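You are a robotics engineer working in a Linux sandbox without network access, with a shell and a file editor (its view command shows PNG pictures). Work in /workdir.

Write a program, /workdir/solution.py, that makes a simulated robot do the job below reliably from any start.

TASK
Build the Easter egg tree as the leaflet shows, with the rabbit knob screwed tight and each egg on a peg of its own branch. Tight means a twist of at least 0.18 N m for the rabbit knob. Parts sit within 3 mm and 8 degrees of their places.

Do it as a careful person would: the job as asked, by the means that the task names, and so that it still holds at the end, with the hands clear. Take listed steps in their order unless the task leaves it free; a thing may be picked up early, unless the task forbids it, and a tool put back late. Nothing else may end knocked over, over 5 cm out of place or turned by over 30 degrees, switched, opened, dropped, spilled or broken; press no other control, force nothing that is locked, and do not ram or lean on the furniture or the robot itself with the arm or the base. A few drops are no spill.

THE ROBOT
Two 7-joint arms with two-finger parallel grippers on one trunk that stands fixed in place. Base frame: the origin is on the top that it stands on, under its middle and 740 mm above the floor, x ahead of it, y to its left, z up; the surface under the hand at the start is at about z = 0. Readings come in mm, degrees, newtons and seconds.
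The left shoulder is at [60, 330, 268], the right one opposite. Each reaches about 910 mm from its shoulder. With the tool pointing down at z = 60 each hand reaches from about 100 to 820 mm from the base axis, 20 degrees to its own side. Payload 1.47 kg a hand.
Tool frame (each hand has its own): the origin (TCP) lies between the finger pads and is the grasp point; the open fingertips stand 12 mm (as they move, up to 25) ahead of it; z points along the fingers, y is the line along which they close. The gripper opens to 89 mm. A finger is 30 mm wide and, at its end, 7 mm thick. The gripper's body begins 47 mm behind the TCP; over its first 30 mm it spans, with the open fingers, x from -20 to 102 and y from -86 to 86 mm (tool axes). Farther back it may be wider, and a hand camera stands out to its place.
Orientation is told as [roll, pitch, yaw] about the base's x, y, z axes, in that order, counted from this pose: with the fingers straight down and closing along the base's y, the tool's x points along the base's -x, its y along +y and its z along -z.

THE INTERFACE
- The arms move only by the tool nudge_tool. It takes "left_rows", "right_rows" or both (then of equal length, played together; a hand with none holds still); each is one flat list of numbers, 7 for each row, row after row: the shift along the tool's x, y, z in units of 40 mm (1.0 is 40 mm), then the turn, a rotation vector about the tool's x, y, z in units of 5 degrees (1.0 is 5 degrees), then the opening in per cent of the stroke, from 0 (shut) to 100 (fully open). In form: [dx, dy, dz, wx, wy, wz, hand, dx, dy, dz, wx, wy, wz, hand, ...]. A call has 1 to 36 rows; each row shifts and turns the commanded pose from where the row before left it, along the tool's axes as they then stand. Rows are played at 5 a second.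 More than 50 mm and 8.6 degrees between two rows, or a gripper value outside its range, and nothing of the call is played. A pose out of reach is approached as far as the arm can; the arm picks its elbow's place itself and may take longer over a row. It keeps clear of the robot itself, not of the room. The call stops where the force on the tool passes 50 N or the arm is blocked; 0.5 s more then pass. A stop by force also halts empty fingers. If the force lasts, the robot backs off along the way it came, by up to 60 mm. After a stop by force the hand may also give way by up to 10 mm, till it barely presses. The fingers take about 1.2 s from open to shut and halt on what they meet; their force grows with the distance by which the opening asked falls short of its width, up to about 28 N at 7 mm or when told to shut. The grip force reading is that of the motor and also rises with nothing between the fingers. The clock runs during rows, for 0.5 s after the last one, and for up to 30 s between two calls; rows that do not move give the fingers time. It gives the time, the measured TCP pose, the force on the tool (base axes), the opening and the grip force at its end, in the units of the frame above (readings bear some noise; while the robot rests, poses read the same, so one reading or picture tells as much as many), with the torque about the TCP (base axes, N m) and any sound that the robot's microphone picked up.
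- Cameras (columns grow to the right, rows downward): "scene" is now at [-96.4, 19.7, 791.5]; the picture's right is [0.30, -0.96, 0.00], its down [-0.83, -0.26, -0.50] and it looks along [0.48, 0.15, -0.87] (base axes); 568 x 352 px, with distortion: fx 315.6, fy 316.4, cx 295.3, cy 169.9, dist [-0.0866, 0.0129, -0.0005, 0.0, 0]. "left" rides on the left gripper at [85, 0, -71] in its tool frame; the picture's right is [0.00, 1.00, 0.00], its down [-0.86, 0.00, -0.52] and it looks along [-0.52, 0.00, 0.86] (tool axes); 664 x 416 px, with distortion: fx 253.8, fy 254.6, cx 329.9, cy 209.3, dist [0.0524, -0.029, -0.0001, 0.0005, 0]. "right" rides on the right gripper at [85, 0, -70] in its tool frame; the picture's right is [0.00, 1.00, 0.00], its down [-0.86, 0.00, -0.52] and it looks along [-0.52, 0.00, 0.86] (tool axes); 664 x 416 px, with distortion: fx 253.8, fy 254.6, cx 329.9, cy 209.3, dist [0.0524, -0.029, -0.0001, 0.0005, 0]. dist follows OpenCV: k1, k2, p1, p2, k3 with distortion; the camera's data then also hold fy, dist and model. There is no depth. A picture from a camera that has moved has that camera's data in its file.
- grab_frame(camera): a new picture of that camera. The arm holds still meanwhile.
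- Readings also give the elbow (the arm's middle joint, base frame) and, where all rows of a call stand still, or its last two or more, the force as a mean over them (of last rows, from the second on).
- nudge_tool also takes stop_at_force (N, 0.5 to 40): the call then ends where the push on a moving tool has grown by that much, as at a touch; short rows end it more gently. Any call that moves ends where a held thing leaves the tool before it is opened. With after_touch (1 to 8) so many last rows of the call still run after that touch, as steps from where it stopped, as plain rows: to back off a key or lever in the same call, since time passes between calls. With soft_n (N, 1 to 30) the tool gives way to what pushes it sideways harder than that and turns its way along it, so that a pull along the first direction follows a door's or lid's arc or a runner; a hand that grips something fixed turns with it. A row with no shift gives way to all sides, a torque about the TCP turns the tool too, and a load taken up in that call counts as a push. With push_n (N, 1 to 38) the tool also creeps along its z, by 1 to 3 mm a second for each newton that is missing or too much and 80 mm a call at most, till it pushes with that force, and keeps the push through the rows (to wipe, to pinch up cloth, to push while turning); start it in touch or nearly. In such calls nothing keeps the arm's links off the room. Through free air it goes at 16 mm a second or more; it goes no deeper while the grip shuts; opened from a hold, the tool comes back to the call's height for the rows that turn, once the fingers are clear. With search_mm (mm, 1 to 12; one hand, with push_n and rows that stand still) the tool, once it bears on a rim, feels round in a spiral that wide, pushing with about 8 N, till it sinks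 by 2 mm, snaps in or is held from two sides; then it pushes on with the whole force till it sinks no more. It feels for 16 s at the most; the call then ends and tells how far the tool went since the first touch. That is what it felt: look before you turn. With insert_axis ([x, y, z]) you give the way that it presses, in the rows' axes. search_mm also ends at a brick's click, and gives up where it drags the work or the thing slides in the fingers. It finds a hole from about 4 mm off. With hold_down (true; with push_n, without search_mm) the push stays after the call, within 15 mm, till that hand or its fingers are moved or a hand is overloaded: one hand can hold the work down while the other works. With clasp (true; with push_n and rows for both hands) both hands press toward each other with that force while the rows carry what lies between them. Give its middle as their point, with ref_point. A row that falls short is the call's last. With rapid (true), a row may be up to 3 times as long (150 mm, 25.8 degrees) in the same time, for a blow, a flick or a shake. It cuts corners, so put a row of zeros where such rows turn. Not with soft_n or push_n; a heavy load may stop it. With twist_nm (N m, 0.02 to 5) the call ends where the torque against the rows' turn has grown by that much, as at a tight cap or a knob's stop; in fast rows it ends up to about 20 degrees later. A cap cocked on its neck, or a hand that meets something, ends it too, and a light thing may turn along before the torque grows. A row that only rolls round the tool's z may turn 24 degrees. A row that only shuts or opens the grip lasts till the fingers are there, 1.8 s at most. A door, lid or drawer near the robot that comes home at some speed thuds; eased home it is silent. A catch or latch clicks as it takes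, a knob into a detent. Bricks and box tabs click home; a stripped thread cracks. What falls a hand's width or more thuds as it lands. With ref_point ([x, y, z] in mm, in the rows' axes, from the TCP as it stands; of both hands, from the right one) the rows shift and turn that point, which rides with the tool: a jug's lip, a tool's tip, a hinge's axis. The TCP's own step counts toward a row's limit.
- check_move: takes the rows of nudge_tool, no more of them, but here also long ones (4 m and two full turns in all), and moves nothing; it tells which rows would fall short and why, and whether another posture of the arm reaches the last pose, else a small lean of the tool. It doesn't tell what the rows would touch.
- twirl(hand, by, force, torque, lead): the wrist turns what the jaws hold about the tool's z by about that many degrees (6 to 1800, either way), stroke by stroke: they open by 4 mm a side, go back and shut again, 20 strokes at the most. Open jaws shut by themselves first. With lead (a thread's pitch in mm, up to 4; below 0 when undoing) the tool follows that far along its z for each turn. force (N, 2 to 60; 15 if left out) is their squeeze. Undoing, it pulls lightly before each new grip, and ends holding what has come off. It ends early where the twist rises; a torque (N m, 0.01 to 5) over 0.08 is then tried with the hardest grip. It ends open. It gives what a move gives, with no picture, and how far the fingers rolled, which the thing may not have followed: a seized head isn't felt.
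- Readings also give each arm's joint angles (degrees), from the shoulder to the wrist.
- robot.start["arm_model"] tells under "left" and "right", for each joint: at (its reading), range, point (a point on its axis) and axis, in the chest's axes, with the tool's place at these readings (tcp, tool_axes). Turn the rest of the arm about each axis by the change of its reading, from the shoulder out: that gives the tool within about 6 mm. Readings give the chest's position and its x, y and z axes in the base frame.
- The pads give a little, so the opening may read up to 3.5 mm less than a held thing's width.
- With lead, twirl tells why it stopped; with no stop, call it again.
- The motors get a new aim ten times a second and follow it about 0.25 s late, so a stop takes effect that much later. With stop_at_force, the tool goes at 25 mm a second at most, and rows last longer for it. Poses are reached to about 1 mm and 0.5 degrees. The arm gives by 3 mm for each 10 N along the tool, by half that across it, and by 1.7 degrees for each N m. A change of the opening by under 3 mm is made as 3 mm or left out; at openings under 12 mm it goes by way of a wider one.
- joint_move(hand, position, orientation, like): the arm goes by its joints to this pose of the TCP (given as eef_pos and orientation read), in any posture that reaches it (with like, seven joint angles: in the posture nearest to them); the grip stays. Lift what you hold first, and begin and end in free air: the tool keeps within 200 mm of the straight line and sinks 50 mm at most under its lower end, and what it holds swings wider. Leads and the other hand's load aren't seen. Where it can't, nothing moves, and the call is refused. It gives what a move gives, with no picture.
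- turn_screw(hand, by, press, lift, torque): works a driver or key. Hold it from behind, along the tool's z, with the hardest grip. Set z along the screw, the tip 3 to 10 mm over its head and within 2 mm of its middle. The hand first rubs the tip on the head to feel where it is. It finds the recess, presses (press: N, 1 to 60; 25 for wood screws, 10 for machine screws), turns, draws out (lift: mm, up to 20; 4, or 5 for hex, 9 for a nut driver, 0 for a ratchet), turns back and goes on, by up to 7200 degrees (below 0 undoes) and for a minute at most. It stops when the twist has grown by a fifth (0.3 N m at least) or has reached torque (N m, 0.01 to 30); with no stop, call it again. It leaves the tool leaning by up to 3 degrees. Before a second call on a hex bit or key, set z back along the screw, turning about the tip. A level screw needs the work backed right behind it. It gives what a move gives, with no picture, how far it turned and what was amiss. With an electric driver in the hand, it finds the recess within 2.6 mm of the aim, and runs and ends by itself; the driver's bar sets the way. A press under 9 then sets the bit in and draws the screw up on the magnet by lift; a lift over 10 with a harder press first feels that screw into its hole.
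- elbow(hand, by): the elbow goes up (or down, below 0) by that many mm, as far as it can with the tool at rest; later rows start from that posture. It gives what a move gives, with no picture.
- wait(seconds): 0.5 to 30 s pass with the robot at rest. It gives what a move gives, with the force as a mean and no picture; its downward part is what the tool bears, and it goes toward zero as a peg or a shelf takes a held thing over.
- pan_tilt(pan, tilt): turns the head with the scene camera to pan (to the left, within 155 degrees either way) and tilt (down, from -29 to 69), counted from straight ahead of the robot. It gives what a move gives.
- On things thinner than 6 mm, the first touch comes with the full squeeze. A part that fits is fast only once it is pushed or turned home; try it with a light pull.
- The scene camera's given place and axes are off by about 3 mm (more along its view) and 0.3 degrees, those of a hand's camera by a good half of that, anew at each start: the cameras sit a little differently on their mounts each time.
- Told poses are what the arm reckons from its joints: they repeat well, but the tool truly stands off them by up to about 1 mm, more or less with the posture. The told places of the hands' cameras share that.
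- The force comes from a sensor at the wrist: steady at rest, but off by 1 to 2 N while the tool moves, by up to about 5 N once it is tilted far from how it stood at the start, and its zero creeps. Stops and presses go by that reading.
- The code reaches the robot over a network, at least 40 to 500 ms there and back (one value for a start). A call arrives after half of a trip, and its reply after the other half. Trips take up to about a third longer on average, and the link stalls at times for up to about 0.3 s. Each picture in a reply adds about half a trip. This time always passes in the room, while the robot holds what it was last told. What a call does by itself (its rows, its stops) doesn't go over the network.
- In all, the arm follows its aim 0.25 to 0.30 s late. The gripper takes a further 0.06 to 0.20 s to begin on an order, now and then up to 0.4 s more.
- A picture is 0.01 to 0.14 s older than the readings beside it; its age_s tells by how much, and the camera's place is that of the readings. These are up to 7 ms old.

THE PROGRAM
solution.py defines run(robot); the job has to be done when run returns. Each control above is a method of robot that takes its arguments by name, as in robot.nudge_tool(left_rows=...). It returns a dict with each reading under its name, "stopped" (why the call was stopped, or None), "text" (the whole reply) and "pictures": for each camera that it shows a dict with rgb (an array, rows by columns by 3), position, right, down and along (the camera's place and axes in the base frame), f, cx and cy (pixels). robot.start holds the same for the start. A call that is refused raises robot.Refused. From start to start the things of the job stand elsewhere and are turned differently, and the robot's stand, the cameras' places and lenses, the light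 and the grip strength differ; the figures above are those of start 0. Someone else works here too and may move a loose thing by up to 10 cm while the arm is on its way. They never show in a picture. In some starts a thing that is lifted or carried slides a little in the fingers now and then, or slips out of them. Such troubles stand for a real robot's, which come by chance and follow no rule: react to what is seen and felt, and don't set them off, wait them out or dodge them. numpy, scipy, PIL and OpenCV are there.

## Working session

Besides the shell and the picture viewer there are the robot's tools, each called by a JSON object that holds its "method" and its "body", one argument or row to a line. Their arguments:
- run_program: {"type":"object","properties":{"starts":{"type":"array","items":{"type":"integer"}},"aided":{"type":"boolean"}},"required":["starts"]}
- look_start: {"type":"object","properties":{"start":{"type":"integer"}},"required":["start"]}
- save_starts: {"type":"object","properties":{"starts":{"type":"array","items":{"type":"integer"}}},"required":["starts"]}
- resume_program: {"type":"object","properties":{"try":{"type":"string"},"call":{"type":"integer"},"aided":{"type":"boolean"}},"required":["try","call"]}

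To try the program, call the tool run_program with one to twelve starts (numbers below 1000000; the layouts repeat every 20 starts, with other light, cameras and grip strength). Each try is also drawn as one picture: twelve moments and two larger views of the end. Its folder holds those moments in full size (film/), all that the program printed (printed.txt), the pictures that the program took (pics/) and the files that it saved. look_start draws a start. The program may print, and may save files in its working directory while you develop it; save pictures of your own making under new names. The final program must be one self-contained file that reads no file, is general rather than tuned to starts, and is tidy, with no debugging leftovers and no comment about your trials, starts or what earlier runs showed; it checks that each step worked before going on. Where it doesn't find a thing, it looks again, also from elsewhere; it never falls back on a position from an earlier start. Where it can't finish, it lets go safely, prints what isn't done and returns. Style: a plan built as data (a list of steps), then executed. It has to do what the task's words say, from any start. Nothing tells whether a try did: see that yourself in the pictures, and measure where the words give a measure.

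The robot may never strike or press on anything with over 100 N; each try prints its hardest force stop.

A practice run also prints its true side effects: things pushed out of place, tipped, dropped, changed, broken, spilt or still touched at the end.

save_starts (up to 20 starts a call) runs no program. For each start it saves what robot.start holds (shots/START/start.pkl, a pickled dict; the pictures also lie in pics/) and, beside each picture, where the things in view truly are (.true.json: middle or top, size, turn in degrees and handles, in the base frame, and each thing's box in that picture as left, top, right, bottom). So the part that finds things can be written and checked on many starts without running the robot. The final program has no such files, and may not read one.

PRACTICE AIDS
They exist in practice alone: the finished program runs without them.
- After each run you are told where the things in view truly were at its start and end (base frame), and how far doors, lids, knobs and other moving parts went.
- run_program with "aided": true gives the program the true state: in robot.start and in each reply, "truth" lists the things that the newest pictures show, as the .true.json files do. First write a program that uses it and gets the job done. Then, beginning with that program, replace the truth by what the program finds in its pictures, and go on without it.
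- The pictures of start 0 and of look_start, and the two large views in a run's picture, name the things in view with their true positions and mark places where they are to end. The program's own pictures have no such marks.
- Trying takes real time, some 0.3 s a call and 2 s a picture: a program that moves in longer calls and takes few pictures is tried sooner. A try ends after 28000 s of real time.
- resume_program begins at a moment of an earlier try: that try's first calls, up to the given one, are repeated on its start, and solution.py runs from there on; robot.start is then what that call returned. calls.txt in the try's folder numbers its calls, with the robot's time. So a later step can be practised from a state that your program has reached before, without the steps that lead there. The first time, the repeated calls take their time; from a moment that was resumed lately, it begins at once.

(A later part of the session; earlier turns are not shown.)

```bash
cd /workdir/dev; cat p0_head.py p1_geom.py p2_parts.py p3_view.py
```

```text
"""Builds the Easter egg tree: threads the branches and beads on the post, screws the
rabbit knob on and sets the eggs on their pegs.

Lengths are in mm, angles in degrees, forces in N. A pose is a 4 x 4 matrix in the base
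frame. A part's own frame lies in the middle of its underside, with z up.
"""
import copy
import itertools
import math
from collections import Counter, namedtuple

import cv2
import numpy as np
from scipy.spatial.distance import cdist
from scipy.spatial.transform import Rotation

# ---------------------------------------------------------------- geometry

X, Y, Z = np.eye(3)
DOWN = np.diag([-1.0, 1.0, -1.0])


def pose(position=(0, 0, 0), axes=None):
    T = np.eye(4)
    T[:3, 3] = position
    if axes is not None:
        T[:3, :3] = axes
    return T


def turn(vector):
    """The rotation matrix of a rotation vector in degrees."""
    return Rotation.from_rotvec(np.asarray(vector, float), degrees=True).as_matrix()


def nearest_rotation(matrix):
    u, _, vt = np.linalg.svd(np.asarray(matrix, float))
    return u @ vt


def turn_between(a, b):
    """The rotation vector, in base axes, that takes the axes of pose a to those of pose b."""
    return Rotation.from_matrix(b[:3, :3] @ a[:3, :3].T).as_rotvec(degrees=True)


def shifted(T, by):
    return pose(T[:3, 3] + by, T[:3, :3])


def inverse(T):
    return pose(-T[:3, :3].T @ T[:3, 3], T[:3, :3].T)


def apply(T, points):
    return np.asarray(points, float) @ T[:3, :3].T + T[:3, 3]


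def unit(v):
    return v / np.maximum(np.linalg.norm(v, axis=-1, keepdims=True), 1e-9)


def angle(a, b):
    return math.degrees(math.acos(np.clip(unit(a) @ unit(b), -1, 1)))


def heading(v):
    return math.degrees(math.atan2(v[1], v[0]))


def wrapped(degrees):
    return (degrees + 180) % 360 - 180


def spun(degrees, position=(0, 0, 0)):
    return pose(position, turn((0, 0, degrees)))


def flat_distance(a, b):
    return float(np.linalg.norm(a[:2, 3] - b[:2, 3]))


def lathe(profile, at=(0, 0)):
    """Points on a body of revolution, from (radius, height) pairs."""
    a = np.linspace(0, 2 * math.pi, 48, endpoint=False)
    return np.concatenate([np.c_[at[0] + r * np.cos(a), at[1] + r * np.sin(a), np.full(48, z)]
                           for r, z in profile])


def slab(half_x, half_y, heights, corner=0.0):
    """Points on the rims of a rectangular slab with rounded corners."""
    a = np.radians(np.linspace(0, 90, 5))
    quarter = np.r_[np.c_[half_x - corner + corner * np.cos(a), half_y - corner + corner * np.sin(a)],
                    [(x, half_y) for x in np.arange(0, half_x - corner, 12)],
                    [(half_x, y) for y in np.arange(0, half_y - corner, 12)]]
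    rim = np.concatenate([quarter * s for s in ((1, 1), (-1, 1), (-1, -1), (1, -1))])
    return np.concatenate([np.c_[rim, np.full(len(rim), z)] for z in heights])


def box(low, high):
    """A box as (pose of its middle, half sizes)."""
    low, high = np.asarray(low, float), np.asarray(high, float)
    return pose((low + high) / 2), np.abs(high - low) / 2


def moved_boxes(T, boxes):
    return [(T @ middle, half) for middle, half in boxes]


def moved_balls(T, balls):
    return np.c_[apply(T, balls[:, :3]), balls[:, 3]]


def corners(boxes):
    signs = np.array(list(itertools.product((-1, 1), repeat=3)))
    return np.array([apply(middle, signs * half) for middle, half in boxes])


def box_gaps(points, boxes):
    """The distance of each point from each box, below 0 inside it; the boxes make the first axis."""
    frames = np.array([middle for middle, _ in boxes], np.float32)
    halves = np.array([half for _, half in boxes], np.float32)[:, None]
    beyond = np.abs((points.reshape(-1, 3).astype(np.float32) - frames[:, None, :3, 3]) @ frames[:, :3, :3]) - halves
    gaps = np.linalg.norm(np.maximum(beyond, 0), axis=-1) + np.minimum(beyond.max(-1), 0)
    return gaps.reshape(len(boxes), *points.shape[:-1])


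# ---------------------------------------------------------------- the parts

# A convex piece of a part, whose outline can be looked for. Pieces with a tone are
# searched from afar by their colour, which reaches `depth` inward from the outline;
# sharp ones are then measured by their edges. The outline counts only `above` a height.
Piece = namedtuple("Piece", "points tone sharp depth above", defaults=(None, True, 6.0, -1.0))
# Boxes and balls (x, y, z, radius) both fill the part; spins are the turns that leave it the same.
Shape = namedtuple("Shape", "family tone width middle height spins pieces boxes balls")

BRANCH_THICKNESS, PEG_TOP, BEAD_HEIGHT = 14.0, 25.0, 34.0
PLATE_TOP, COLLAR_TOP, POST_TOP, STUD_TOP = 25.0, 40.0, 197.0, 209.0
BRANCH_LENGTHS = {"longest branch": 260.0, "long branch": 218.0, "short branch": 170.0,
                  "shortest branch": 130.0}
EGG_COLOURS = ("pink", "blue", "yellow", "purple")
EGG_PROFILE = [(11.0, 0), (14.4, 3), (16.6, 7), (18.4, 12), (19.0, 17), (19.0, 22), (18.3, 27), (17.0, 32),
               (14.9, 37), (11.9, 42), (8.0, 46), (3.8, 48.7), (0.0, 50)]
EGG_STRIPES_TOP = 18.0
KNOB_PROFILE = [(12.7, 0), (15.9, 4), (15.9, 21), (11.0, 30)]
ALL_ROUND = range(0, 360, 15)


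def peg_reach(kind):
    return BRANCH_LENGTHS[kind] / 2 - 15.0


def peg_piece(x):
    return Piece(lathe([(2.9, BRANCH_THICKNESS), (2.9, PEG_TOP - 1.2), (1.9, PEG_TOP - 0.2)], (x, 0)))


def branch_shape(kind):
    half, reach = BRANCH_LENGTHS[kind] / 2, peg_reach(kind)
    pieces = [Piece(slab(half, 14, (0, BRANCH_THICKNESS), 6), "green", False, 12),
              Piece(slab(half - 0.2, 13.9, (BRANCH_THICKNESS,), 6)), Piece(slab(7.45, 7.45, (BRANCH_THICKNESS,))),
              peg_piece(reach), peg_piece(-reach)]
    balls = [(x, y, 7, 8) for x in np.linspace(7 - half, half - 7, int(half / 5)) for y in (-6.5, 6.5)]
    balls += [(x, 0, PEG_TOP - 4, 4.5) for x in (-reach, reach)]
    return Shape("branch", "green", 28.0, 7.0, PEG_TOP, (0, 180), pieces,
                 [box((-half, -14, 0), (half, 14, BRANCH_THICKNESS))], np.array(balls))


def egg_shape(colour):
    boxes = [box((-12, -12, 0), (12, 12, 47)), box((-16.5, -16.5, 7), (16.5, 16.5, 35))]
    pieces = [Piece(lathe(EGG_PROFILE), colour, False, 15, EGG_STRIPES_TOP), Piece(lathe(EGG_PROFILE))]
    return Shape("egg", colour, 38.0, 22.0, 50.0, ALL_ROUND, pieces, boxes,
                 np.array([(0, 0, 19.5, 19.5), (0, 0, 35, 15)]))


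def bead_shape():
    pieces = [Piece(lathe([(16.1, 0), (17, 0.9), (17, BEAD_HEIGHT - 0.9)]), "wood", True, 5),
              Piece(lathe([(11.15, BEAD_HEIGHT)]))]
    balls = [(x, y, z, 10) for x in (-5.5, 5.5) for y in (-5.5, 5.5) for z in (7, 17, 27)]
    return Shape("bead", "wood", 33.0, 17.0, BEAD_HEIGHT, ALL_ROUND, pieces,
                 [box((-15, -15, 0), (15, 15, BEAD_HEIGHT))], np.array(balls))


def knob_shape():
    return Shape("knob", "white", 32.0, 14.0, 59.0, ALL_ROUND, [Piece(lathe(KNOB_PROFILE), "white", True, 12)],
                 [box((-14, -14, 0), (14, 14, 30)), box((-10, -10, 30), (10, 10, 59))],
                 np.array([(0, 0, 14, 17), (0, 0, 36, 11), (0, 0, 48, 13)]))


def foot_shape():
    post = np.r_[slab(6.9, 6.9, np.arange(COLLAR_TOP, POST_TOP - 6, 12)), slab(6.9, 6.9, (POST_TOP - 3,)),
                 slab(4, 4, (POST_TOP,))]
    pieces = [Piece(slab(95, 65, (0, PLATE_TOP), 1), "white", False, 30), Piece(slab(94.7, 64.7, (PLATE_TOP,), 1)),
              Piece(post), Piece(lathe([(2.8, POST_TOP), (2.8, STUD_TOP - 1), (2, STUD_TOP)]))]
    balls = [(x, y, 12, 14) for x in np.linspace(-84, 84, 11) for y in np.linspace(-54, 54, 8)]
    balls += [(0, 0, 22, 19)] + [(0, 0, z, 9) for z in np.linspace(44, POST_TOP - 6, 19)] + [(0, 0, STUD_TOP - 4, 4)]
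    boxes = [box((-95, -65, 0), (95, 65, PLATE_TOP)), box((-18, -18, PLATE_TOP), (18, 18, COLLAR_TOP)),
             box((-7, -7, COLLAR_TOP), (7, 7, POST_TOP - 2))]
    return Shape("foot", "white", 130.0, 12.0, STUD_TOP, (0, 180), pieces, boxes, np.array(balls))


SHAPES = {**{kind: branch_shape(kind) for kind in BRANCH_LENGTHS},
          **{colour + " egg": egg_shape(colour) for colour in EGG_COLOURS},
          "bead": bead_shape(), "rabbit knob": knob_shape(), "foot": foot_shape()}


class Thing:
    """One part, with its pose; `distance` is how far off the camera was that measured it."""

    def __init__(self, kind, where, distance=0.0):
        self.kind, self.shape, self.pose, self.distance = kind, SHAPES[kind], where, distance

    @property
    def middle(self):
        return apply(self.pose, (0, 0, self.shape.middle))

    @property
    def upright(self):
        return self.pose[2, 2] > 0.9

    @property
    def boxes(self):
        return moved_boxes(self.pose, self.shape.boxes)

    @property
    def balls(self):
        return moved_balls(self.pose, self.shape.balls)


# ---------------------------------------------------------------- pictures

# Colours as (log red/green, log blue/green), counted from the table's colour.
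TONES = {"table": (0.0, 0.0), "white": (-0.165, 0.09), "wood": (0.0, -0.16), "green": (-0.37, -0.17),
         "pink": (0.27, 0.29), "blue": (-0.56, 0.39), "yellow": (-0.05, -0.78), "purple": (0.06, 0.59)}


class View:
    """A picture with its camera's pose, and the boxes that may hide things in it."""

    def __init__(self, picture, correction=np.eye(4), table_tone=None):
        self.told = pose(picture["position"], nearest_rotation([picture[k] for k in ("right", "down", "along")]).T)
        self.camera = self.told @ correction
        self.focal = np.array([picture["f"], picture.get("fy", picture["f"])], float)
        self.centre = np.array([picture["cx"], picture["cy"]], float)
        self.lens = np.array(picture.get("dist", np.zeros(5)), float)
        self.rgb = np.asarray(picture["rgb"], np.float32)
        self.smooth = cv2.GaussianBlur(self.rgb, (0, 0), 0.6)
        logs = np.log(cv2.GaussianBlur(self.rgb, (0, 0), 0.9) + 4)
        self.chroma = logs[..., [0, 2]] - logs[..., [1]]
        self.light = logs[..., 1]
        self.size = np.array(self.rgb.shape[1::-1])
        self.table_tone = table_tone
        self.screens = []
        self.tool = None
        self.maps = {}

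    @property
    def eye(self):
        return self.camera[:3, 3]

    def seen_from(self, frame):
        """The same view, with all poses counted from that frame."""
        other = copy.copy(self)
        other.camera = inverse(frame) @ self.camera
        other.screens = moved_boxes(inverse(frame), self.screens)
        return other

    def local(self, points):
        return (np.asarray(points, float) - self.eye) @ self.camera[:3, :3]

    def pixels_per_mm(self, point):
        return self.focal[0] / np.linalg.norm(point - self.eye)

    def project(self, points):
        c = self.local(points)
        x, y = np.moveaxis(c[..., :2] / np.maximum(c[..., 2:], 1e-3), -1, 0)
        k1, k2, p1, p2, k3 = self.lens
        r2 = np.minimum(x * x + y * y, 3.0)
        gain = 1 + r2 * (k1 + r2 * (k2 + r2 * k3))
        bent = np.stack([x * gain + 2 * p1 * x * y + p2 * (r2 + 2 * x * x),
                         y * gain + p1 * (r2 + 2 * y * y) + 2 * p2 * x * y], -1)
        return bent * self.focal + self.centre

    def rays(self, pixels):
        plain = ((np.asarray(pixels, float) - self.centre) / self.focal).reshape(-1, 1, 2)
        straight = cv2.undistortPoints(plain, np.eye(3), self.lens).reshape(-1, 2)
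        return unit(np.c_[straight, np.ones(len(straight))] @ self.camera[:3, :3].T)

    def on_level(self, pixels, height):
        """Where the rays through these pixels meet a level plane."""
        rays = self.rays(pixels)
        return self.eye + rays * (height - self.eye[2]) / np.minimum(rays[:, 2:], -1e-3)

    def shows(self, points, boxes=(), margin=3):
        """Which of the points lie in the picture with no box before them."""
        pixels = self.project(points)
        clear = ((pixels >= margin) & (pixels <= self.size - 1 - margin)).all(1) & (self.local(points)[:, 2] > 15)
        boxes = [*self.screens, *boxes]
        if boxes and clear.any():
            clear[clear] = ~crosses(points[clear], self.eye, boxes)
        return clear

    def tone(self, name):
        """How surely each pixel has that colour, from 0 to 1."""
        if not self.maps:
            self.maps.update(classify(self.chroma - self.table_tone, self.light))
        return self.maps[name]

    def sample(self, image, pixels, mode=cv2.INTER_LINEAR):
        pixels = pixels.astype(np.float32)
        grid = pixels if pixels.ndim == 3 else pixels[None]
        values = cv2.remap(image, grid[..., 0], grid[..., 1], mode, borderMode=cv2.BORDER_REPLICATE)
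        return values if pixels.ndim == 3 else values[0]


def local_cast(chroma, light):
    """How far shade or sheen shifts the table's colour round each pixel."""
    browner = -unit(np.array(TONES["white"]))
    along, across = chroma @ browner, chroma @ (browner[::-1] * (1, -1))
    table = (along > -0.08) & (along < 0.13) & (np.abs(across) < 0.07) & (light > 3.2)
    stack = np.dstack([chroma * table[..., None], table]).astype(np.float32)
    stack = cv2.GaussianBlur(stack, (0, 0), 12) + 0.2 * cv2.blur(stack, (121, 121))
    return stack[..., :2] / (stack[..., 2:] + 0.03)


def classify(chroma, light):
    """Soft maps of the colours. Each colour may be paler or deeper than its entry in TONES."""
    white = np.array(TONES["white"], np.float32)
    offset = (chroma - local_cast(chroma, light) - white).astype(np.float32)
    misses = {}
    for name, tone in TONES.items():
        axis = np.array(tone, np.float32) - white
        if name == "white":
            misses[name] = np.linalg.norm(offset + 0.1 * white, axis=-1)
            continue
        share = np.clip(offset @ axis / (axis @ axis), *{"table": (0.8, 1.3), "wood": (0.75, 1.7)}.get(name, (0.65, 1.8)))
        misses[name] = np.linalg.norm(offset - share[..., None] * axis, axis=-1)
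    least = np.min(list(misses.values()), axis=0)
    odds = {name: np.exp((least - miss) / 0.012) for name, miss in misses.items()}
    scale = np.clip((light - 2.9) / 0.4, 0, 1) / sum(odds.values())
    return {name: (value * scale).astype(np.float32) for name, value in odds.items()}


def crosses(points, eye, boxes):
    """Whether the line from each point to the eye runs through any of the boxes."""
    frames = np.array([middle for middle, _ in boxes])
    halves = np.array([half for _, half in boxes])[:, None]
    start = (points - frames[:, None, :3, 3]) @ frames[:, :3, :3]
    way = (eye - frames[:, None, :3, 3]) @ frames[:, :3, :3] - start
    way = np.where(np.abs(way) < 1e-6, 1e-6, way)
    a, b = (-halves - start) / way, (halves - start) / way
    enter = np.maximum(np.minimum(a, b).max(-1), 0)
    leave = np.minimum(np.maximum(a, b).min(-1), 1)
    return ((leave - enter) * np.linalg.norm(way, axis=-1) > 0.5).any(0)


# ---------------------------------------------------------------- fitting a shape to its edges

Match = namedtuple("Match", "view points pixels normals weights reach")
Fit = namedtuple("Fit", "pose support count spread")


def outline(view, points):
    """Points some three pixels apart on the outline of a convex piece, with its outward normals."""
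    local = view.local(points)
    ahead = local[:, 2] > 15
    if ahead.sum() < 3:
        return np.zeros((0, 3)), np.zeros((0, 2))
    points, local = points[ahead], local[ahead]
    hull = cv2.convexHull((1000 * local[:, :2] / local[:, 2:]).astype(np.float32), returnPoints=False).ravel()
    hull = np.r_[hull, hull[0]]
    run = np.r_[0, np.cumsum(np.linalg.norm(np.diff(unit(local[hull]), axis=0), axis=1))]
    marks = np.arange(0.5, max(8, run[-1] * view.focal[0] / 3), 1.0)
    marks *= run[-1] / (marks[-1] + 0.5)
    side = np.clip(np.searchsorted(run, marks) - 1, 0, len(hull) - 2)
    a, b = points[hull[side]], points[hull[side + 1]]
    on_line = a + (b - a) * ((marks - run[side]) / np.maximum(run[side + 1] - run[side], 1e-9))[:, None]
    along = unit(view.project(on_line + 0.01 * (b - a)) - view.project(on_line))
    return on_line, np.c_[along[:, 1], -along[:, 0]]


def colour_edges(view, pixels, normals, image, reach, inward):
    """Along each normal, the place where the colour ends."""
    steps = np.arange(-min(reach, inward), reach + 0.1, 0.5)
    profile = view.sample(image, pixels[:, None] + steps[:, None] * normals[:, None]) - 0.5
    total = np.cumsum(profile, axis=1)
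    best = total.argmax(1)
    inside = total.max(1) - np.minimum(total.min(1, where=np.arange(len(steps)) <= best[:, None], initial=0), 0)
    outside = total.max(1) - total[:, -1]
    return steps[best] + 0.25, np.clip(np.maximum(np.minimum(inside, 2 * outside + 0.3), 0.3 * outside / len(steps)), 0, 1)


def sharp_edges(view, pixels, normals, reach):
    """Along each normal, the nearest strong change of colour, to a fraction of a pixel."""
    steps = np.arange(-reach - 1, reach + 1.1, 0.5)
    line = pixels[:, None] + steps[:, None] * normals[:, None]
    across = (normals[:, ::-1] * (1, -1))[:, None]
    profile = sum(view.sample(view.smooth, line + k * across, cv2.INTER_CUBIC) for k in (-1, 0, 1)) / 3
    slope = np.linalg.norm(profile[:, 2:] - profile[:, :-2], axis=-1)
    before, here, after = slope[:, :-2], slope[:, 1:-1], slope[:, 2:]
    places = steps[2:-2]
    merit = np.where((here >= before) & (here > after), here, 0) * np.exp(-0.5 * (places / reach) ** 2)
    pick = np.arange(len(pixels)), merit.argmax(1)
    fine = 0.25 * (before[pick] - after[pick]) / np.minimum(before[pick] - 2 * here[pick] + after[pick], -1e-6)
    return places[pick[1]] + np.clip(fine, -0.25, 0.25), np.clip((merit[pick] - 3) / 12, 0, 1)


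def visible_outline(view, T, piece, boxes):
    """The visible points of a piece's outline, their normals, and their share of the whole outline."""
    points, normals = outline(view, apply(T, piece.points))
    counts = apply(inverse(T), points)[:, 2] > piece.above
    points, normals = points[counts], normals[counts]
    keep = view.shows(points, boxes) if len(points) else np.zeros(0, bool)
    return points[keep], normals[keep], keep.sum() / max(len(keep), 1)


def match_piece(view, T, piece, boxes, reach, by_colour):
    """The edges within `reach` mm of a piece's outline."""
    points, normals, share = visible_outline(view, T, piece, boxes)
    if not share:
        return None
    pixels, scale = view.project(points), view.pixels_per_mm(points.mean(0))
    reach = float(np.clip(round(2 * reach * scale) / 2, 1.5, 25))
    if by_colour:
        offsets, weights = colour_edges(view, pixels, normals, view.tone(piece.tone), reach, max(2, piece.depth * scale))
    else:
        offsets, weights = sharp_edges(view, pixels, normals, reach)
    return Match(view, apply(inverse(T), points), pixels + offsets[:, None] * normals, normals, weights, reach)


def settle(T, start, matches, sigma, pivot):
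    """Moves pose T onto the matched edges; sigma is how far it may stray from start (3 shifts, 3 turns)."""
    weights = np.concatenate([m.weights for m in matches])
    scale = np.concatenate([np.full(len(m.weights), max(0.35, m.reach / 4)) for m in matches])
    for _ in range(4):
        middle = apply(T, pivot)
        rows, misses = [], []
        for m in matches:
            points = apply(T, m.points)
            local = m.view.local(points)
            pull = m.normals * m.view.focal / local[:, 2:]
            pull = np.c_[pull, -(pull * local[:, :2]).sum(1) / local[:, 2]] @ m.view.camera[:3, :3].T
            rows.append(np.c_[pull, np.radians(np.cross(points - middle, pull))])
            misses.append(((m.pixels - m.view.project(points)) * m.normals).sum(1))
        rows, misses = np.concatenate(rows) * sigma, np.concatenate(misses)
        trust = weights / (1 + (misses / scale) ** 2) / (2 * scale) ** 2
        strayed = np.r_[middle - apply(start, pivot), turn_between(start, T)] / np.maximum(sigma, 1e-3)
        spread = np.linalg.inv(rows.T @ (rows * trust[:, None]) + np.eye(6))
        step = sigma * (spread @ (rows.T @ (trust * misses) - strayed * (sigma > 0)))
        T = pose(middle + step[:3], turn(step[3:])) @ pose(-middle) @ T
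    support = float(np.mean((weights > 0.15) & (np.abs(misses) < 0.9)))
    return Fit(T, support, len(misses), sigma * np.sqrt(np.diag(spread)))


def fit(T, shape, views, sigma, other_boxes=(), reach=10.0):
    """The pose within about `reach` mm of T at which the shape's outlines lie on the edges in the views."""
    start, result = T, Fit(T, 0.0, 0, np.full(6, np.inf))
    stages = [(r, True) for r in (20, 10, 4) if r <= reach] + [(2.5, False), (1.2, False), (0.6, False)]
    for stage, by_colour in stages:
        boxes = [*other_boxes, *moved_boxes(result.pose, [(middle, half - 0.8) for middle, half in shape.boxes])]
        matches = [match_piece(view, result.pose, piece, boxes, stage, by_colour) for view in views
                   for piece in shape.pieces if (piece.tone if by_colour else piece.sharp)]
        matches = [m for m in matches if m is not None]
        if matches:
            result = settle(result.pose, start, matches, np.asarray(sigma, float), (0, 0, shape.middle))
    return result


def colour_match(view, T, shape, other_boxes=()):
    """How much of the shape's colour lies just inside its outline, how much more than outside, and the share in view."""
    points, normals, share = visible_outline(view, T, shape.pieces[0], other_boxes)
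    if not share:
        return 0.0, 0.0, 0.0
    pixels, step = view.project(points), normals * (1.2 + 2.5 * view.pixels_per_mm(points.mean(0)))
    inside, outside = (float(view.sample(view.tone(shape.tone), pixels + k * step).mean()) for k in (-1, 1))
    return inside, inside - outside, share
```

```bash
cd /workdir/dev; cat p4_hand.py p5_arm.py p6_find.py
```

```text
# ---------------------------------------------------------------- the gripper

FULL_OPENING = 88.8


def fingertip(opening):
    """How far the fingertips stand ahead of the TCP; they swing on 55 mm links."""
    return 12 + 55 * (math.sqrt(1 - (0.645 - (FULL_OPENING - opening) / 110) ** 2) - 0.764)


def finger_boxes(opening, margin=0.0):
    """Fingers and their links, in the tool's frame."""
    half, tip = opening / 2, fingertip(opening)
    spans = [((-15, half, tip - 40), (15, half + 7, tip)), ((-12, half, tip - 42), (12, half + 12.5, tip - 8)),
             ((-13, min(half - 3, 14), -50), (13, half + 16, tip - 36 - 0.09 * opening)),
             ((-8, half, -62 - 0.25 * opening), (8, min(half + 50, 87), tip - 50 - 0.05 * opening))]
    boxes = [box(np.multiply(low, (1, side, 1)), np.multiply(high, (1, side, 1)))
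             for low, high in spans for side in (-1, 1)]
    return [(middle, half_size + margin) for middle, half_size in boxes]


BODY_BOXES = [box((-21, -52, -62), (21, 52, -47)), box((-26, -52, -90), (26, 52, -62)),
              box((-38, -50, -190), (38, 50, -90)), box((-57, -16, -113), (-30, 16, -79))]
CAMERA_BOXES = [(pose((93, 0, -82), turn((0, -31, 0))), np.array([14.0, 15.0, 13.0])),
                (pose((60, 0, -104), turn((0, -31, 0))), np.array([30.0, 6.0, 6.0]))]

# Straight edges of the fully open finger that stand out against the room, as the hand's camera sees them.
FINGER_EDGES = [((-13.74, 44.4, -12.0), (-13.74, 44.4, 9.0)), ((-12.0, 44.4, 10.53), (11.0, 44.4, 10.53)),
                ((15.62, 52.02, 10.5), (15.62, 52.02, 5.0)), ((15.62, 46.7, 10.53), (15.62, 50.0, 10.53)),
                ((15.62, 52.75, -2.0), (15.62, 52.75, -20.0))]


def match_fingers(view, T, opening, reach):
    """The dark-to-light steps near the edges of the open fingers, with the tool at pose T."""
    points, normals = [], []
    for side, (a, b) in itertools.product((-1, 1), FINGER_EDGES):
        line = (np.linspace(a, b, 4 + int(math.dist(a, b) / 2)) + (0, (opening - FULL_OPENING) / 2, 0)) * (1, side, 1)
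        ends = view.project(apply(T, [line[0], line[-1], (0, 47 * side, 2)]))
        normal = unit(ends[1] - ends[0])[::-1] * (1, -1)
        points.append(line)
        normals.append(np.tile(normal * np.sign(normal @ (ends[0] - ends[2])), (len(line), 1)))
    points, normals = np.concatenate(points), np.concatenate(normals)
    pixels = view.project(apply(T, points))
    if reach > 3:
        dark = np.median(view.sample(view.light, view.project(apply(T, [(x, y, 0) for x in (-6, 0, 6) for y in (-44, 44)]))))
        offsets, weights = colour_edges(view, pixels, normals, np.clip((dark + 0.75 - view.light) / 0.6, 0, 1), reach, 9)
    else:
        offsets, weights = sharp_edges(view, pixels, normals, reach)
    return Match(view, points, pixels + offsets[:, None] * normals, normals, weights, reach)


def calibrate(view, tool, opening):
    """The step from the told pose of a hand's camera to its true one, found from the open fingers."""
    sigma = np.array([1.3, 1.3, 1.3, 0.12, 0.12, 0.12])
    found, pivot = Fit(tool, 0.0, 0, None), apply(inverse(tool), view.eye)
    for reach in (12, 8, 5, 2.5, 1.5, 1.5):
        found = settle(found.pose, tool, [match_fingers(view, found.pose, opening, reach)], sigma, pivot)
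    return inverse(view.told) @ tool @ inverse(found.pose) @ view.camera, found


# ---------------------------------------------------------------- the arms' geometry

def tool_pose(position, facing, lean=0.0):
    """The tool with its camera toward the heading `facing`; a lean above 0 tips the hand toward the camera."""
    return pose(position, turn((0, 0, facing)) @ turn((0, lean, 0)) * (1, -1, -1))


def facing_of(T):
    return heading(T[:3, 1]) + 90


def lean_of(T):
    return math.degrees(math.atan2(-T[2, 0], -T[2, 2]))


class Chain:
    """The joints of one arm. The methods take many postures at once, as rows of angles."""

    def __init__(self, model, chest):
        self.points = apply(chest, model["point"])
        self.axes = unit(np.array(model["axis"]) @ chest[:3, :3].T)
        self.rest = np.array(model["at"])
        self.rest_tool = chest @ pose(model["tcp"], nearest_rotation(model["tool_axes"]).T)
        self.low, self.high = np.array(model["range"]).T
        self.shoulder, self.sense = self.points[0], np.sign(self.axes[0, 2])
        self.twists = np.zeros((7, 4, 4))
        self.twists[:, :3, :3] = np.cross(np.eye(3), self.axes[:, None])
        self.twists[:, :3, 3] = np.cross(self.points, self.axes)

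    def forward(self, joints):
        """The tool's pose, and a point on each joint's axis with its direction."""
        a = np.radians(joints - self.rest).T[..., None, None]
        twists = self.twists[:, None]
        steps = np.eye(4) + np.sin(a) * twists + (1 - np.cos(a)) * (twists @ twists)
        links = np.stack(list(itertools.accumulate(steps, np.matmul)), 1)
        points = (links[..., :3, :3] @ self.points[..., None])[..., 0] + links[..., :3, 3]
        return links[:, -1] @ self.rest_tool, points, (links[..., :3, :3] @ self.axes[..., None])[..., 0]

    def toward(self, joints, targets, rounds):
        """The postures that reach the targets by the least turning of joints, and whether they do."""
        for _ in range(rounds):
            tool, points, axes = self.forward(joints)
            jacobian = np.concatenate([np.cross(axes, tool[:, None, :3, 3] - points) / 1000, axes], -1)
            swing = Rotation.from_matrix(targets[:, :3, :3] @ tool[:, :3, :3].swapaxes(1, 2)).as_rotvec()
            miss = np.c_[(targets[:, :3, 3] - tool[:, :3, 3]) / 1000, swing]
            pull = np.linalg.solve(jacobian.swapaxes(1, 2) @ jacobian + 1e-5 * np.eye(6), miss[..., None])
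            step = np.degrees(jacobian @ pull)[..., 0]
            joints = joints + step * np.minimum(1, 25 / (np.abs(step).max(1, keepdims=True) + 1e-9))
        return joints, np.abs(step).max(1) < 1.5

    def plain(self, targets, swivel=0.0):
        """The postures at the targets with the elbow up, or swung aside by `swivel`."""
        seeds = []
        for T in targets:
            azimuth = self.polar(shifted(T, -200 * T[:3, 2]))[1]
            roll = wrapped(facing_of(T) - azimuth)
            seeds.append([self.sense * azimuth - swivel, 0, swivel, 120, 0, 60, -self.sense * roll])
        return self.toward(np.array(seeds), np.array(targets), 14)

    def follow(self, joints, path):
        """The postures that the arm passes on a path, or None if it cannot keep to it."""
        postures = [np.asarray(joints, float)]
        for T in path:
            joints, reached = self.toward(postures[-1][None], T[None], 2)
            if not reached[0] or self.slack(joints)[0] < 0 or np.abs(joints[0] - postures[-1]).max() > 22:
                return None
            postures.append(joints[0])
        return np.array(postures)

    def slack(self, joints):
        """How many degrees are left before a joint comes near its stop or the arm near full stretch."""
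        return np.minimum(np.minimum(joints - self.low, self.high - joints).min(-1) - 5, joints[..., 3] - 32)

    def polar(self, T):
        """A tool pose as distance and azimuth from the shoulder, height, facing from that azimuth, and lean."""
        offset = T[:2, 3] - self.shoulder[:2]
        return np.array([np.linalg.norm(offset), heading(offset), T[2, 3], wrapped(facing_of(T) - heading(offset)),
                         lean_of(T)])

    def from_polar(self, distance, azimuth, height, roll, lean):
        position = apply(spun(azimuth, (*self.shoulder[:2], 0)), (distance, 0, height))
        return tool_pose(position, azimuth + roll, lean)

    def path(self, waypoints, stride=36.0):
        """Poses through the waypoints, a stride apart at most, that swing round the shoulder."""
        poses = []
        for a, b in itertools.pairwise(waypoints):
            start, end = self.polar(a), self.polar(b)
            change = end - start
            if abs(change[3]) > 330:
                change[3] = wrapped(change[3])
            length = math.hypot(change[0], change[2], math.radians(change[1]) * max(start[0], end[0]))
            count = math.ceil(max(length, 4.6 * math.hypot(change[1] + change[3], change[4])) / stride)
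            poses += [self.from_polar(*(start + change * k / count)) for k in range(1, count)] + [b]
        return poses

    def balls(self, joints):
        """Balls that cover the links from the upper arm to the wrist."""
        _, points, _ = self.forward(joints)
        spans = [(0, 2, 0.5, 72), (0, 2, 0.8, 72), (2, 3, 0.5, 92), (3, 4, 0.25, 72), (3, 4, 0.5, 64), (3, 4, 0.75, 60),
                 (4, 5, 0, 62)]
        balls = [np.c_[points[:, a] + share * (points[:, b] - points[:, a]), np.full(len(points), radius)]
                 for a, b, share, radius in spans]
        tool = self.forward(joints)[0]
        balls += [np.c_[tool[:, :3, 3] - back * tool[:, :3, 2], np.full(len(points), 46)] for back in (190, 245)]
        return np.stack(balls, 1)

    def base_balls(self, shoulder_radius):
        """Balls that cover the arm's foot and column."""
        rim = lathe([(52, 4)], self.shoulder[:2])[::2]
        column = [(*self.shoulder[:2], z, 50) for z in range(30, 200, 25)]
        return np.r_[np.c_[rim, np.full(len(rim), 13)], column, [(*self.shoulder, shoulder_radius)]]


def hand_boxes(opening):
    return [*finger_boxes(opening), *BODY_BOXES, *CAMERA_BOXES]


class Obstacles:
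    """What a hand has to keep clear of: balls, large boxes and the table."""

    def __init__(self, balls, boxes):
        self.balls, self.boxes = np.concatenate(balls), boxes

    def gaps(self, tools, boxes):
        """For each box riding on the tool, its least distance from anything over these poses."""
        tools, points = np.array(tools), corners(boxes)
        local = (self.balls[:, :3] - tools[:, None, :3, 3]) @ tools[:, :3, :3]
        radii = np.broadcast_to(self.balls[:, 3], local.shape[:2])
        outside = np.maximum(points.min((0, 1)) - local, local - points.max((0, 1))).max(-1)
        near = outside - radii < 30
        gaps = (box_gaps(local[near], boxes) - radii[near]).min(1, initial=30)
        points = points[:, None] @ tools[:, :3, :3].swapaxes(1, 2) + tools[:, None, :3, 3]
        return np.minimum(gaps, np.minimum(box_gaps(points, self.boxes).min(0), points[..., 2] + 1).min((1, 2)))

    def arm_gap(self, chain, postures):
        """For each posture, the least distance of the arm's links from anything but its own base."""
        links = chain.balls(postures)
        others = self.balls[np.linalg.norm(self.balls[:, :2] - chain.shoulder[:2], axis=1) > 60]
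        apart = cdist(links[..., :3].reshape(-1, 3), others[:, :3]) - others[:, 3]
        gaps = np.minimum(apart.min(1).reshape(links.shape[:2]), box_gaps(links[..., :3], self.boxes).min(0))
        return (np.minimum(gaps, links[..., 2]) - links[..., 3]).min(1)


# ---------------------------------------------------------------- finding things

LEAFLET_WIDTH, LEAFLET_LENGTH, LEAFLET_LEAN = 420.0, 305.0, 30.0
# The leaflet stands in the middle of the table's far side; these are counted from its foot.
TABLE_LOW, TABLE_HIGH, WALL = np.array([-587.0, -620.0]), np.array([213.0, 620.0]), 228.0
MAST_BOXES = [box((-52, -52, 0), (52, 52, 110)), box((-120, -28, 110), (30, 28, 390))]

Sighting = namedtuple("Sighting", "thing support colour contrast share")


def find_leaflet(views):
    """The place on the table of the middle of the leaflet's lower edge: a bright sheet on a darker ground."""
    half, slope = LEAFLET_WIDTH / 2, turn((0, LEAFLET_LEAN, 0))
    rim = [((0, y, 6), -Z) for y in np.linspace(-half + 10, half - 10, 16)]
    rim += [((0, side * half, z), side * Y) for side in (-1, 1) for z in np.linspace(15, 130, 8)]
    places = np.array([(x, y, 0.0) for x in range(400, 700, 5) for y in range(-250, 400, 5)])
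    score = np.zeros(len(places))
    for view in views:
        inner, outer = (view.project(places[:, None] + np.array([p + step * n for p, n in rim]) @ slope.T)
                        for step in (-5, 8))
        seen = ((inner > 0) & (inner < view.size - 1)).all(-1)
        step = view.sample(view.light, inner) - view.sample(view.light, outer)
        score += ((np.clip(step, -0.2, 0.6) - 0.1) * seen).sum(1)
    return places[score.argmax()] if score.max() > 6 else None


def table_tone(view):
    grid = np.array([(x, y, 0.0) for x in np.linspace(130, 480, 16) for y in np.linspace(-430, 430, 36)])
    return np.median(view.sample(view.chroma, view.project(grid[view.shows(grid)])), axis=0)


def lying(shape, position, direction):
    """The pose of a round part that lies on its side at a position on the ground, its top toward a heading."""
    middle = np.add(position, (0, 0, shape.width / 2))
    return spun(direction, middle) @ pose(axes=turn((0, 90, 0))) @ pose((0, 0, -shape.middle))


def guesses(view, shape, pixels, ground):
    """Poses of the shape that a patch of its colour may stand for, the likeliest first."""
    spots = view.on_level(pixels, ground + shape.middle)[:, :2]
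    centre, sides, direction = cv2.minAreaRect(spots.astype(np.float32))
    if shape.spins is not ALL_ROUND:
        length = 2 * shape.boxes[0][1][0]
        fits = -25 < max(sides) - length < 30 and min(sides) > 0.6 * shape.width
        return [spun(direction + 90 * (sides[1] > sides[0]), (*centre, ground))] if fits else []
    if max(sides) > 150 or min(sides) < 0.45 * shape.width:
        return []
    centre = np.r_[view.on_level(pixels.mean(0, keepdims=True), ground + shape.middle)[0, :2], ground]
    axis = heading(np.linalg.eigh(np.cov(spots.T))[1][:, 1])
    on_side = [lying(shape, centre, axis + k) for k in (0, 180, 90, 270)]
    return [*on_side, pose(centre)] if shape.family == "knob" else [pose(centre), *on_side]


def measure(thing, view, other_boxes, reach=10.0):
    """Fits a thing that rests on level ground to one view."""
    shape = thing.shape
    spin = 0 if thing.upright and shape.spins is ALL_ROUND else 8 if thing.upright else 25
    sigma = np.array([reach, reach, 0, 0, 0, spin], float)
    found = fit(thing.pose, shape, [view], sigma, other_boxes, reach)
    seen = Thing(thing.kind, found.pose, float(np.sum((view.eye - thing.middle) ** 2) / view.eye[2]))
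    return Sighting(seen, found.support, *colour_match(view, found.pose, shape, other_boxes))


def whole_branch(view, branch, other_boxes):
    """Whether the view shows both ends of the branch, and the hole half way between them."""
    half = BRANCH_LENGTHS[branch.kind] / 2
    beyond = apply(branch.pose, [(x, 0, BRANCH_THICKNESS) for x in (-half - 9, half + 9)])
    hole, *wood = view.sample(view.light, view.project(apply(branch.pose, [(x, 0, BRANCH_THICKNESS) for x in (0, -15, 15)])))
    return view.shows(beyond, other_boxes).all() and hole < min(wood) - 0.12


def covers(view, thing, pixels):
    """Which of the pixels lie on the thing as the view shows it."""
    hull = cv2.convexHull(view.project(corners(thing.boxes).reshape(-1, 3)).astype(np.float32))
    return np.array([cv2.pointPolygonTest(hull, (float(u), float(v)), True) > -1.5 for u, v in pixels])


def patches(view, tone):
    """The patches of one colour as arrays of pixels, the largest first."""
    mask = cv2.morphologyEx((view.tone(tone) > 0.5).astype(np.uint8), cv2.MORPH_OPEN, np.ones((3, 3), np.uint8))
    if tone in EGG_COLOURS:
        mask = cv2.morphologyEx(mask, cv2.MORPH_CLOSE, np.ones((7, 7), np.uint8))
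    count, labels, stats, _ = cv2.connectedComponentsWithStats(mask, connectivity=4)
    for label in sorted(range(1, count), key=lambda k: -stats[k, cv2.CC_STAT_AREA]):
        area = stats[label, cv2.CC_STAT_AREA]
        if area >= 25:
            yield np.argwhere(labels == label)[::1 + area // 600, ::-1].astype(float), area


def identify(view, tone, pixels, ground, other_boxes, expected):
    """The part that explains a patch of colour best, if any does; agreeing with an earlier view counts in favour."""
    trials = [*expected, *(Thing(kind, T) for kind, shape in SHAPES.items() if shape.tone == tone
                           for T in guesses(view, shape, pixels, ground))]
    best, best_score = None, 0.0
    for trial in trials:
        seen, shape = measure(trial, view, other_boxes), trial.shape
        if seen.support < 0.45 or seen.contrast < 0.45 or seen.share < (0.6 if shape.spins is ALL_ROUND else 0.8):
            continue
        if shape.family == "branch" and not whole_branch(view, seen.thing, other_boxes):
            continue
        score = seen.support + seen.contrast + 2 * covers(view, seen.thing, pixels[::4]).mean()
        if any(alike(old, seen.thing) for old in expected):
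            score += 0.3
        if seen.thing.upright == (shape.family == "knob"):
            score -= 0.1 + (0 if shape.family == "knob" else seen.thing.distance / 1000)
        if score > best_score:
            best, best_score = seen, score
        if score > 3.6 and shape.family != "knob":
            break
    return best


class Table:
    """What is known of the table: the leaflet, the foot, the parts built onto it and the loose parts."""

    def __init__(self, leaflet):
        self.leaflet = leaflet
        half = LEAFLET_WIDTH / 2 + 4
        self.fixtures = [*moved_boxes(pose(leaflet, turn((0, LEAFLET_LEAN, 0))),
                                      [box((-3, -half, -60), (140, half, LEAFLET_LENGTH + 4))]),
                         box((leaflet[0] + WALL, -2000, -100), (leaflet[0] + WALL + 500, 2000, 1500))]
        self.foot, self.built, self.loose = None, [], []

    @property
    def tree(self):
        return [self.foot, *self.built] if self.foot else []

    def things(self, but=None):
        return [thing for thing in (*self.tree, *self.loose) if thing is not but]

    def boxes(self, but=None):
        return [self.fixtures[0], *(b for thing in self.things(but) for b in thing.boxes)]

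    def inset(self, points):
        """How far inside the table's edges the points lie."""
        offset = np.asarray(points)[..., :2] - self.leaflet[:2]
        return np.minimum(offset - TABLE_LOW, TABLE_HIGH - offset).min(-1)

    def move_tree(self, foot):
        """Takes a new measurement of the foot, and the parts built onto it along with it."""
        found = foot.pose if angle(foot.pose[:3, 0], self.foot.pose[:3, 0]) < 90 else foot.pose @ spun(180)
        for thing in self.built:
            thing.pose = found @ inverse(self.foot.pose) @ thing.pose
        self.foot.pose, self.foot.distance = found, foot.distance

    def sightings(self, view, near, radius):
        """The parts that a view shows within a radius of a point, built ones left out."""
        found = []
        for tone in (*EGG_COLOURS, "green", "white", "wood"):
            for pixels, area in patches(view, tone):
                spots = view.on_level(pixels, 18)
                free = (self.inset(spots) > 5) & view.shows(spots, self.fixtures[:1], margin=0)
                middle = spots[free].mean(0) if free.any() else None
                if (middle is None or np.linalg.norm((middle - near)[:2]) > radius
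                        or area * free.mean() < 200 * view.pixels_per_mm(middle) ** 2):
                    continue
                known = [*self.built, *(seen.thing for seen in found)]
                if any(thing.shape.tone == tone and covers(view, thing, pixels[free][::12]).mean() > 0.6
                       for thing in known):
                    continue
                screens = [b for thing in (*known, *self.tree) for b in thing.boxes
                           if thing is not self.foot or area < 4000 * view.pixels_per_mm(middle) ** 2]
                expected = [thing for thing in self.loose
                            if thing.shape.tone == tone and covers(view, thing, pixels[free][::12]).mean() > 0.4]
                seen = identify(view, tone, pixels[free], 0.0, [self.fixtures[0], *screens], expected)
                if seen:
                    found.append(seen)
        return [seen.thing for seen in found]

    def observe(self, view, near=np.zeros(3), radius=2000.0):
        """Brings the loose parts up to date from a view, and returns those that it shows."""
        shown = []
        for thing in self.sightings(view, near, radius):
            if thing.kind == "foot":
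                self.foot = self.foot or thing
                if thing.distance < self.foot.distance or not alike(self.foot, thing):
                    self.move_tree(thing)
                continue
            same = [old for old in self.loose if old.shape.tone == thing.shape.tone and overlap(old, thing)]
            if same and thing.distance > same[0].distance + 100 and alike(same[0], thing):
                thing = same[0]
            self.loose = [old for old in self.loose if old not in same] + [thing]
            shown.append(thing)
        self.loose = [thing for thing in self.loose if not (self.foot and overlap(thing, self.foot))]
        for thing in [t for t in self.loose if t not in shown and np.linalg.norm((t.middle - near)[:2]) < radius]:
            seen = measure(thing, view, self.boxes(but=thing))
            if seen.share > 0.4 and seen.support > 0.5 and seen.contrast > 0.5:
                if seen.thing.distance < thing.distance + 100:
                    thing.pose, thing.distance = seen.thing.pose, seen.thing.distance
                shown.append(thing)
            elif seen.share > 0.5 and seen.contrast < 0.25:
                self.loose.remove(thing)
        return shown


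def overlap(a, b):
    """Whether two measurements put their parts in the same space."""
    return (cdist(a.balls[:, :3], b.balls[:, :3]) - a.balls[:, 3:] - b.balls[:, 3]).min() < -7


def alike(a, b):
    """Whether two measurements agree, as well as they can from where they were taken."""
    return (a.kind == b.kind and angle(a.pose[:3, 2], b.pose[:3, 2]) < 20
            and np.linalg.norm((a.middle - b.middle)[:2]) < 2 + 0.015 * max(a.distance, b.distance))
```

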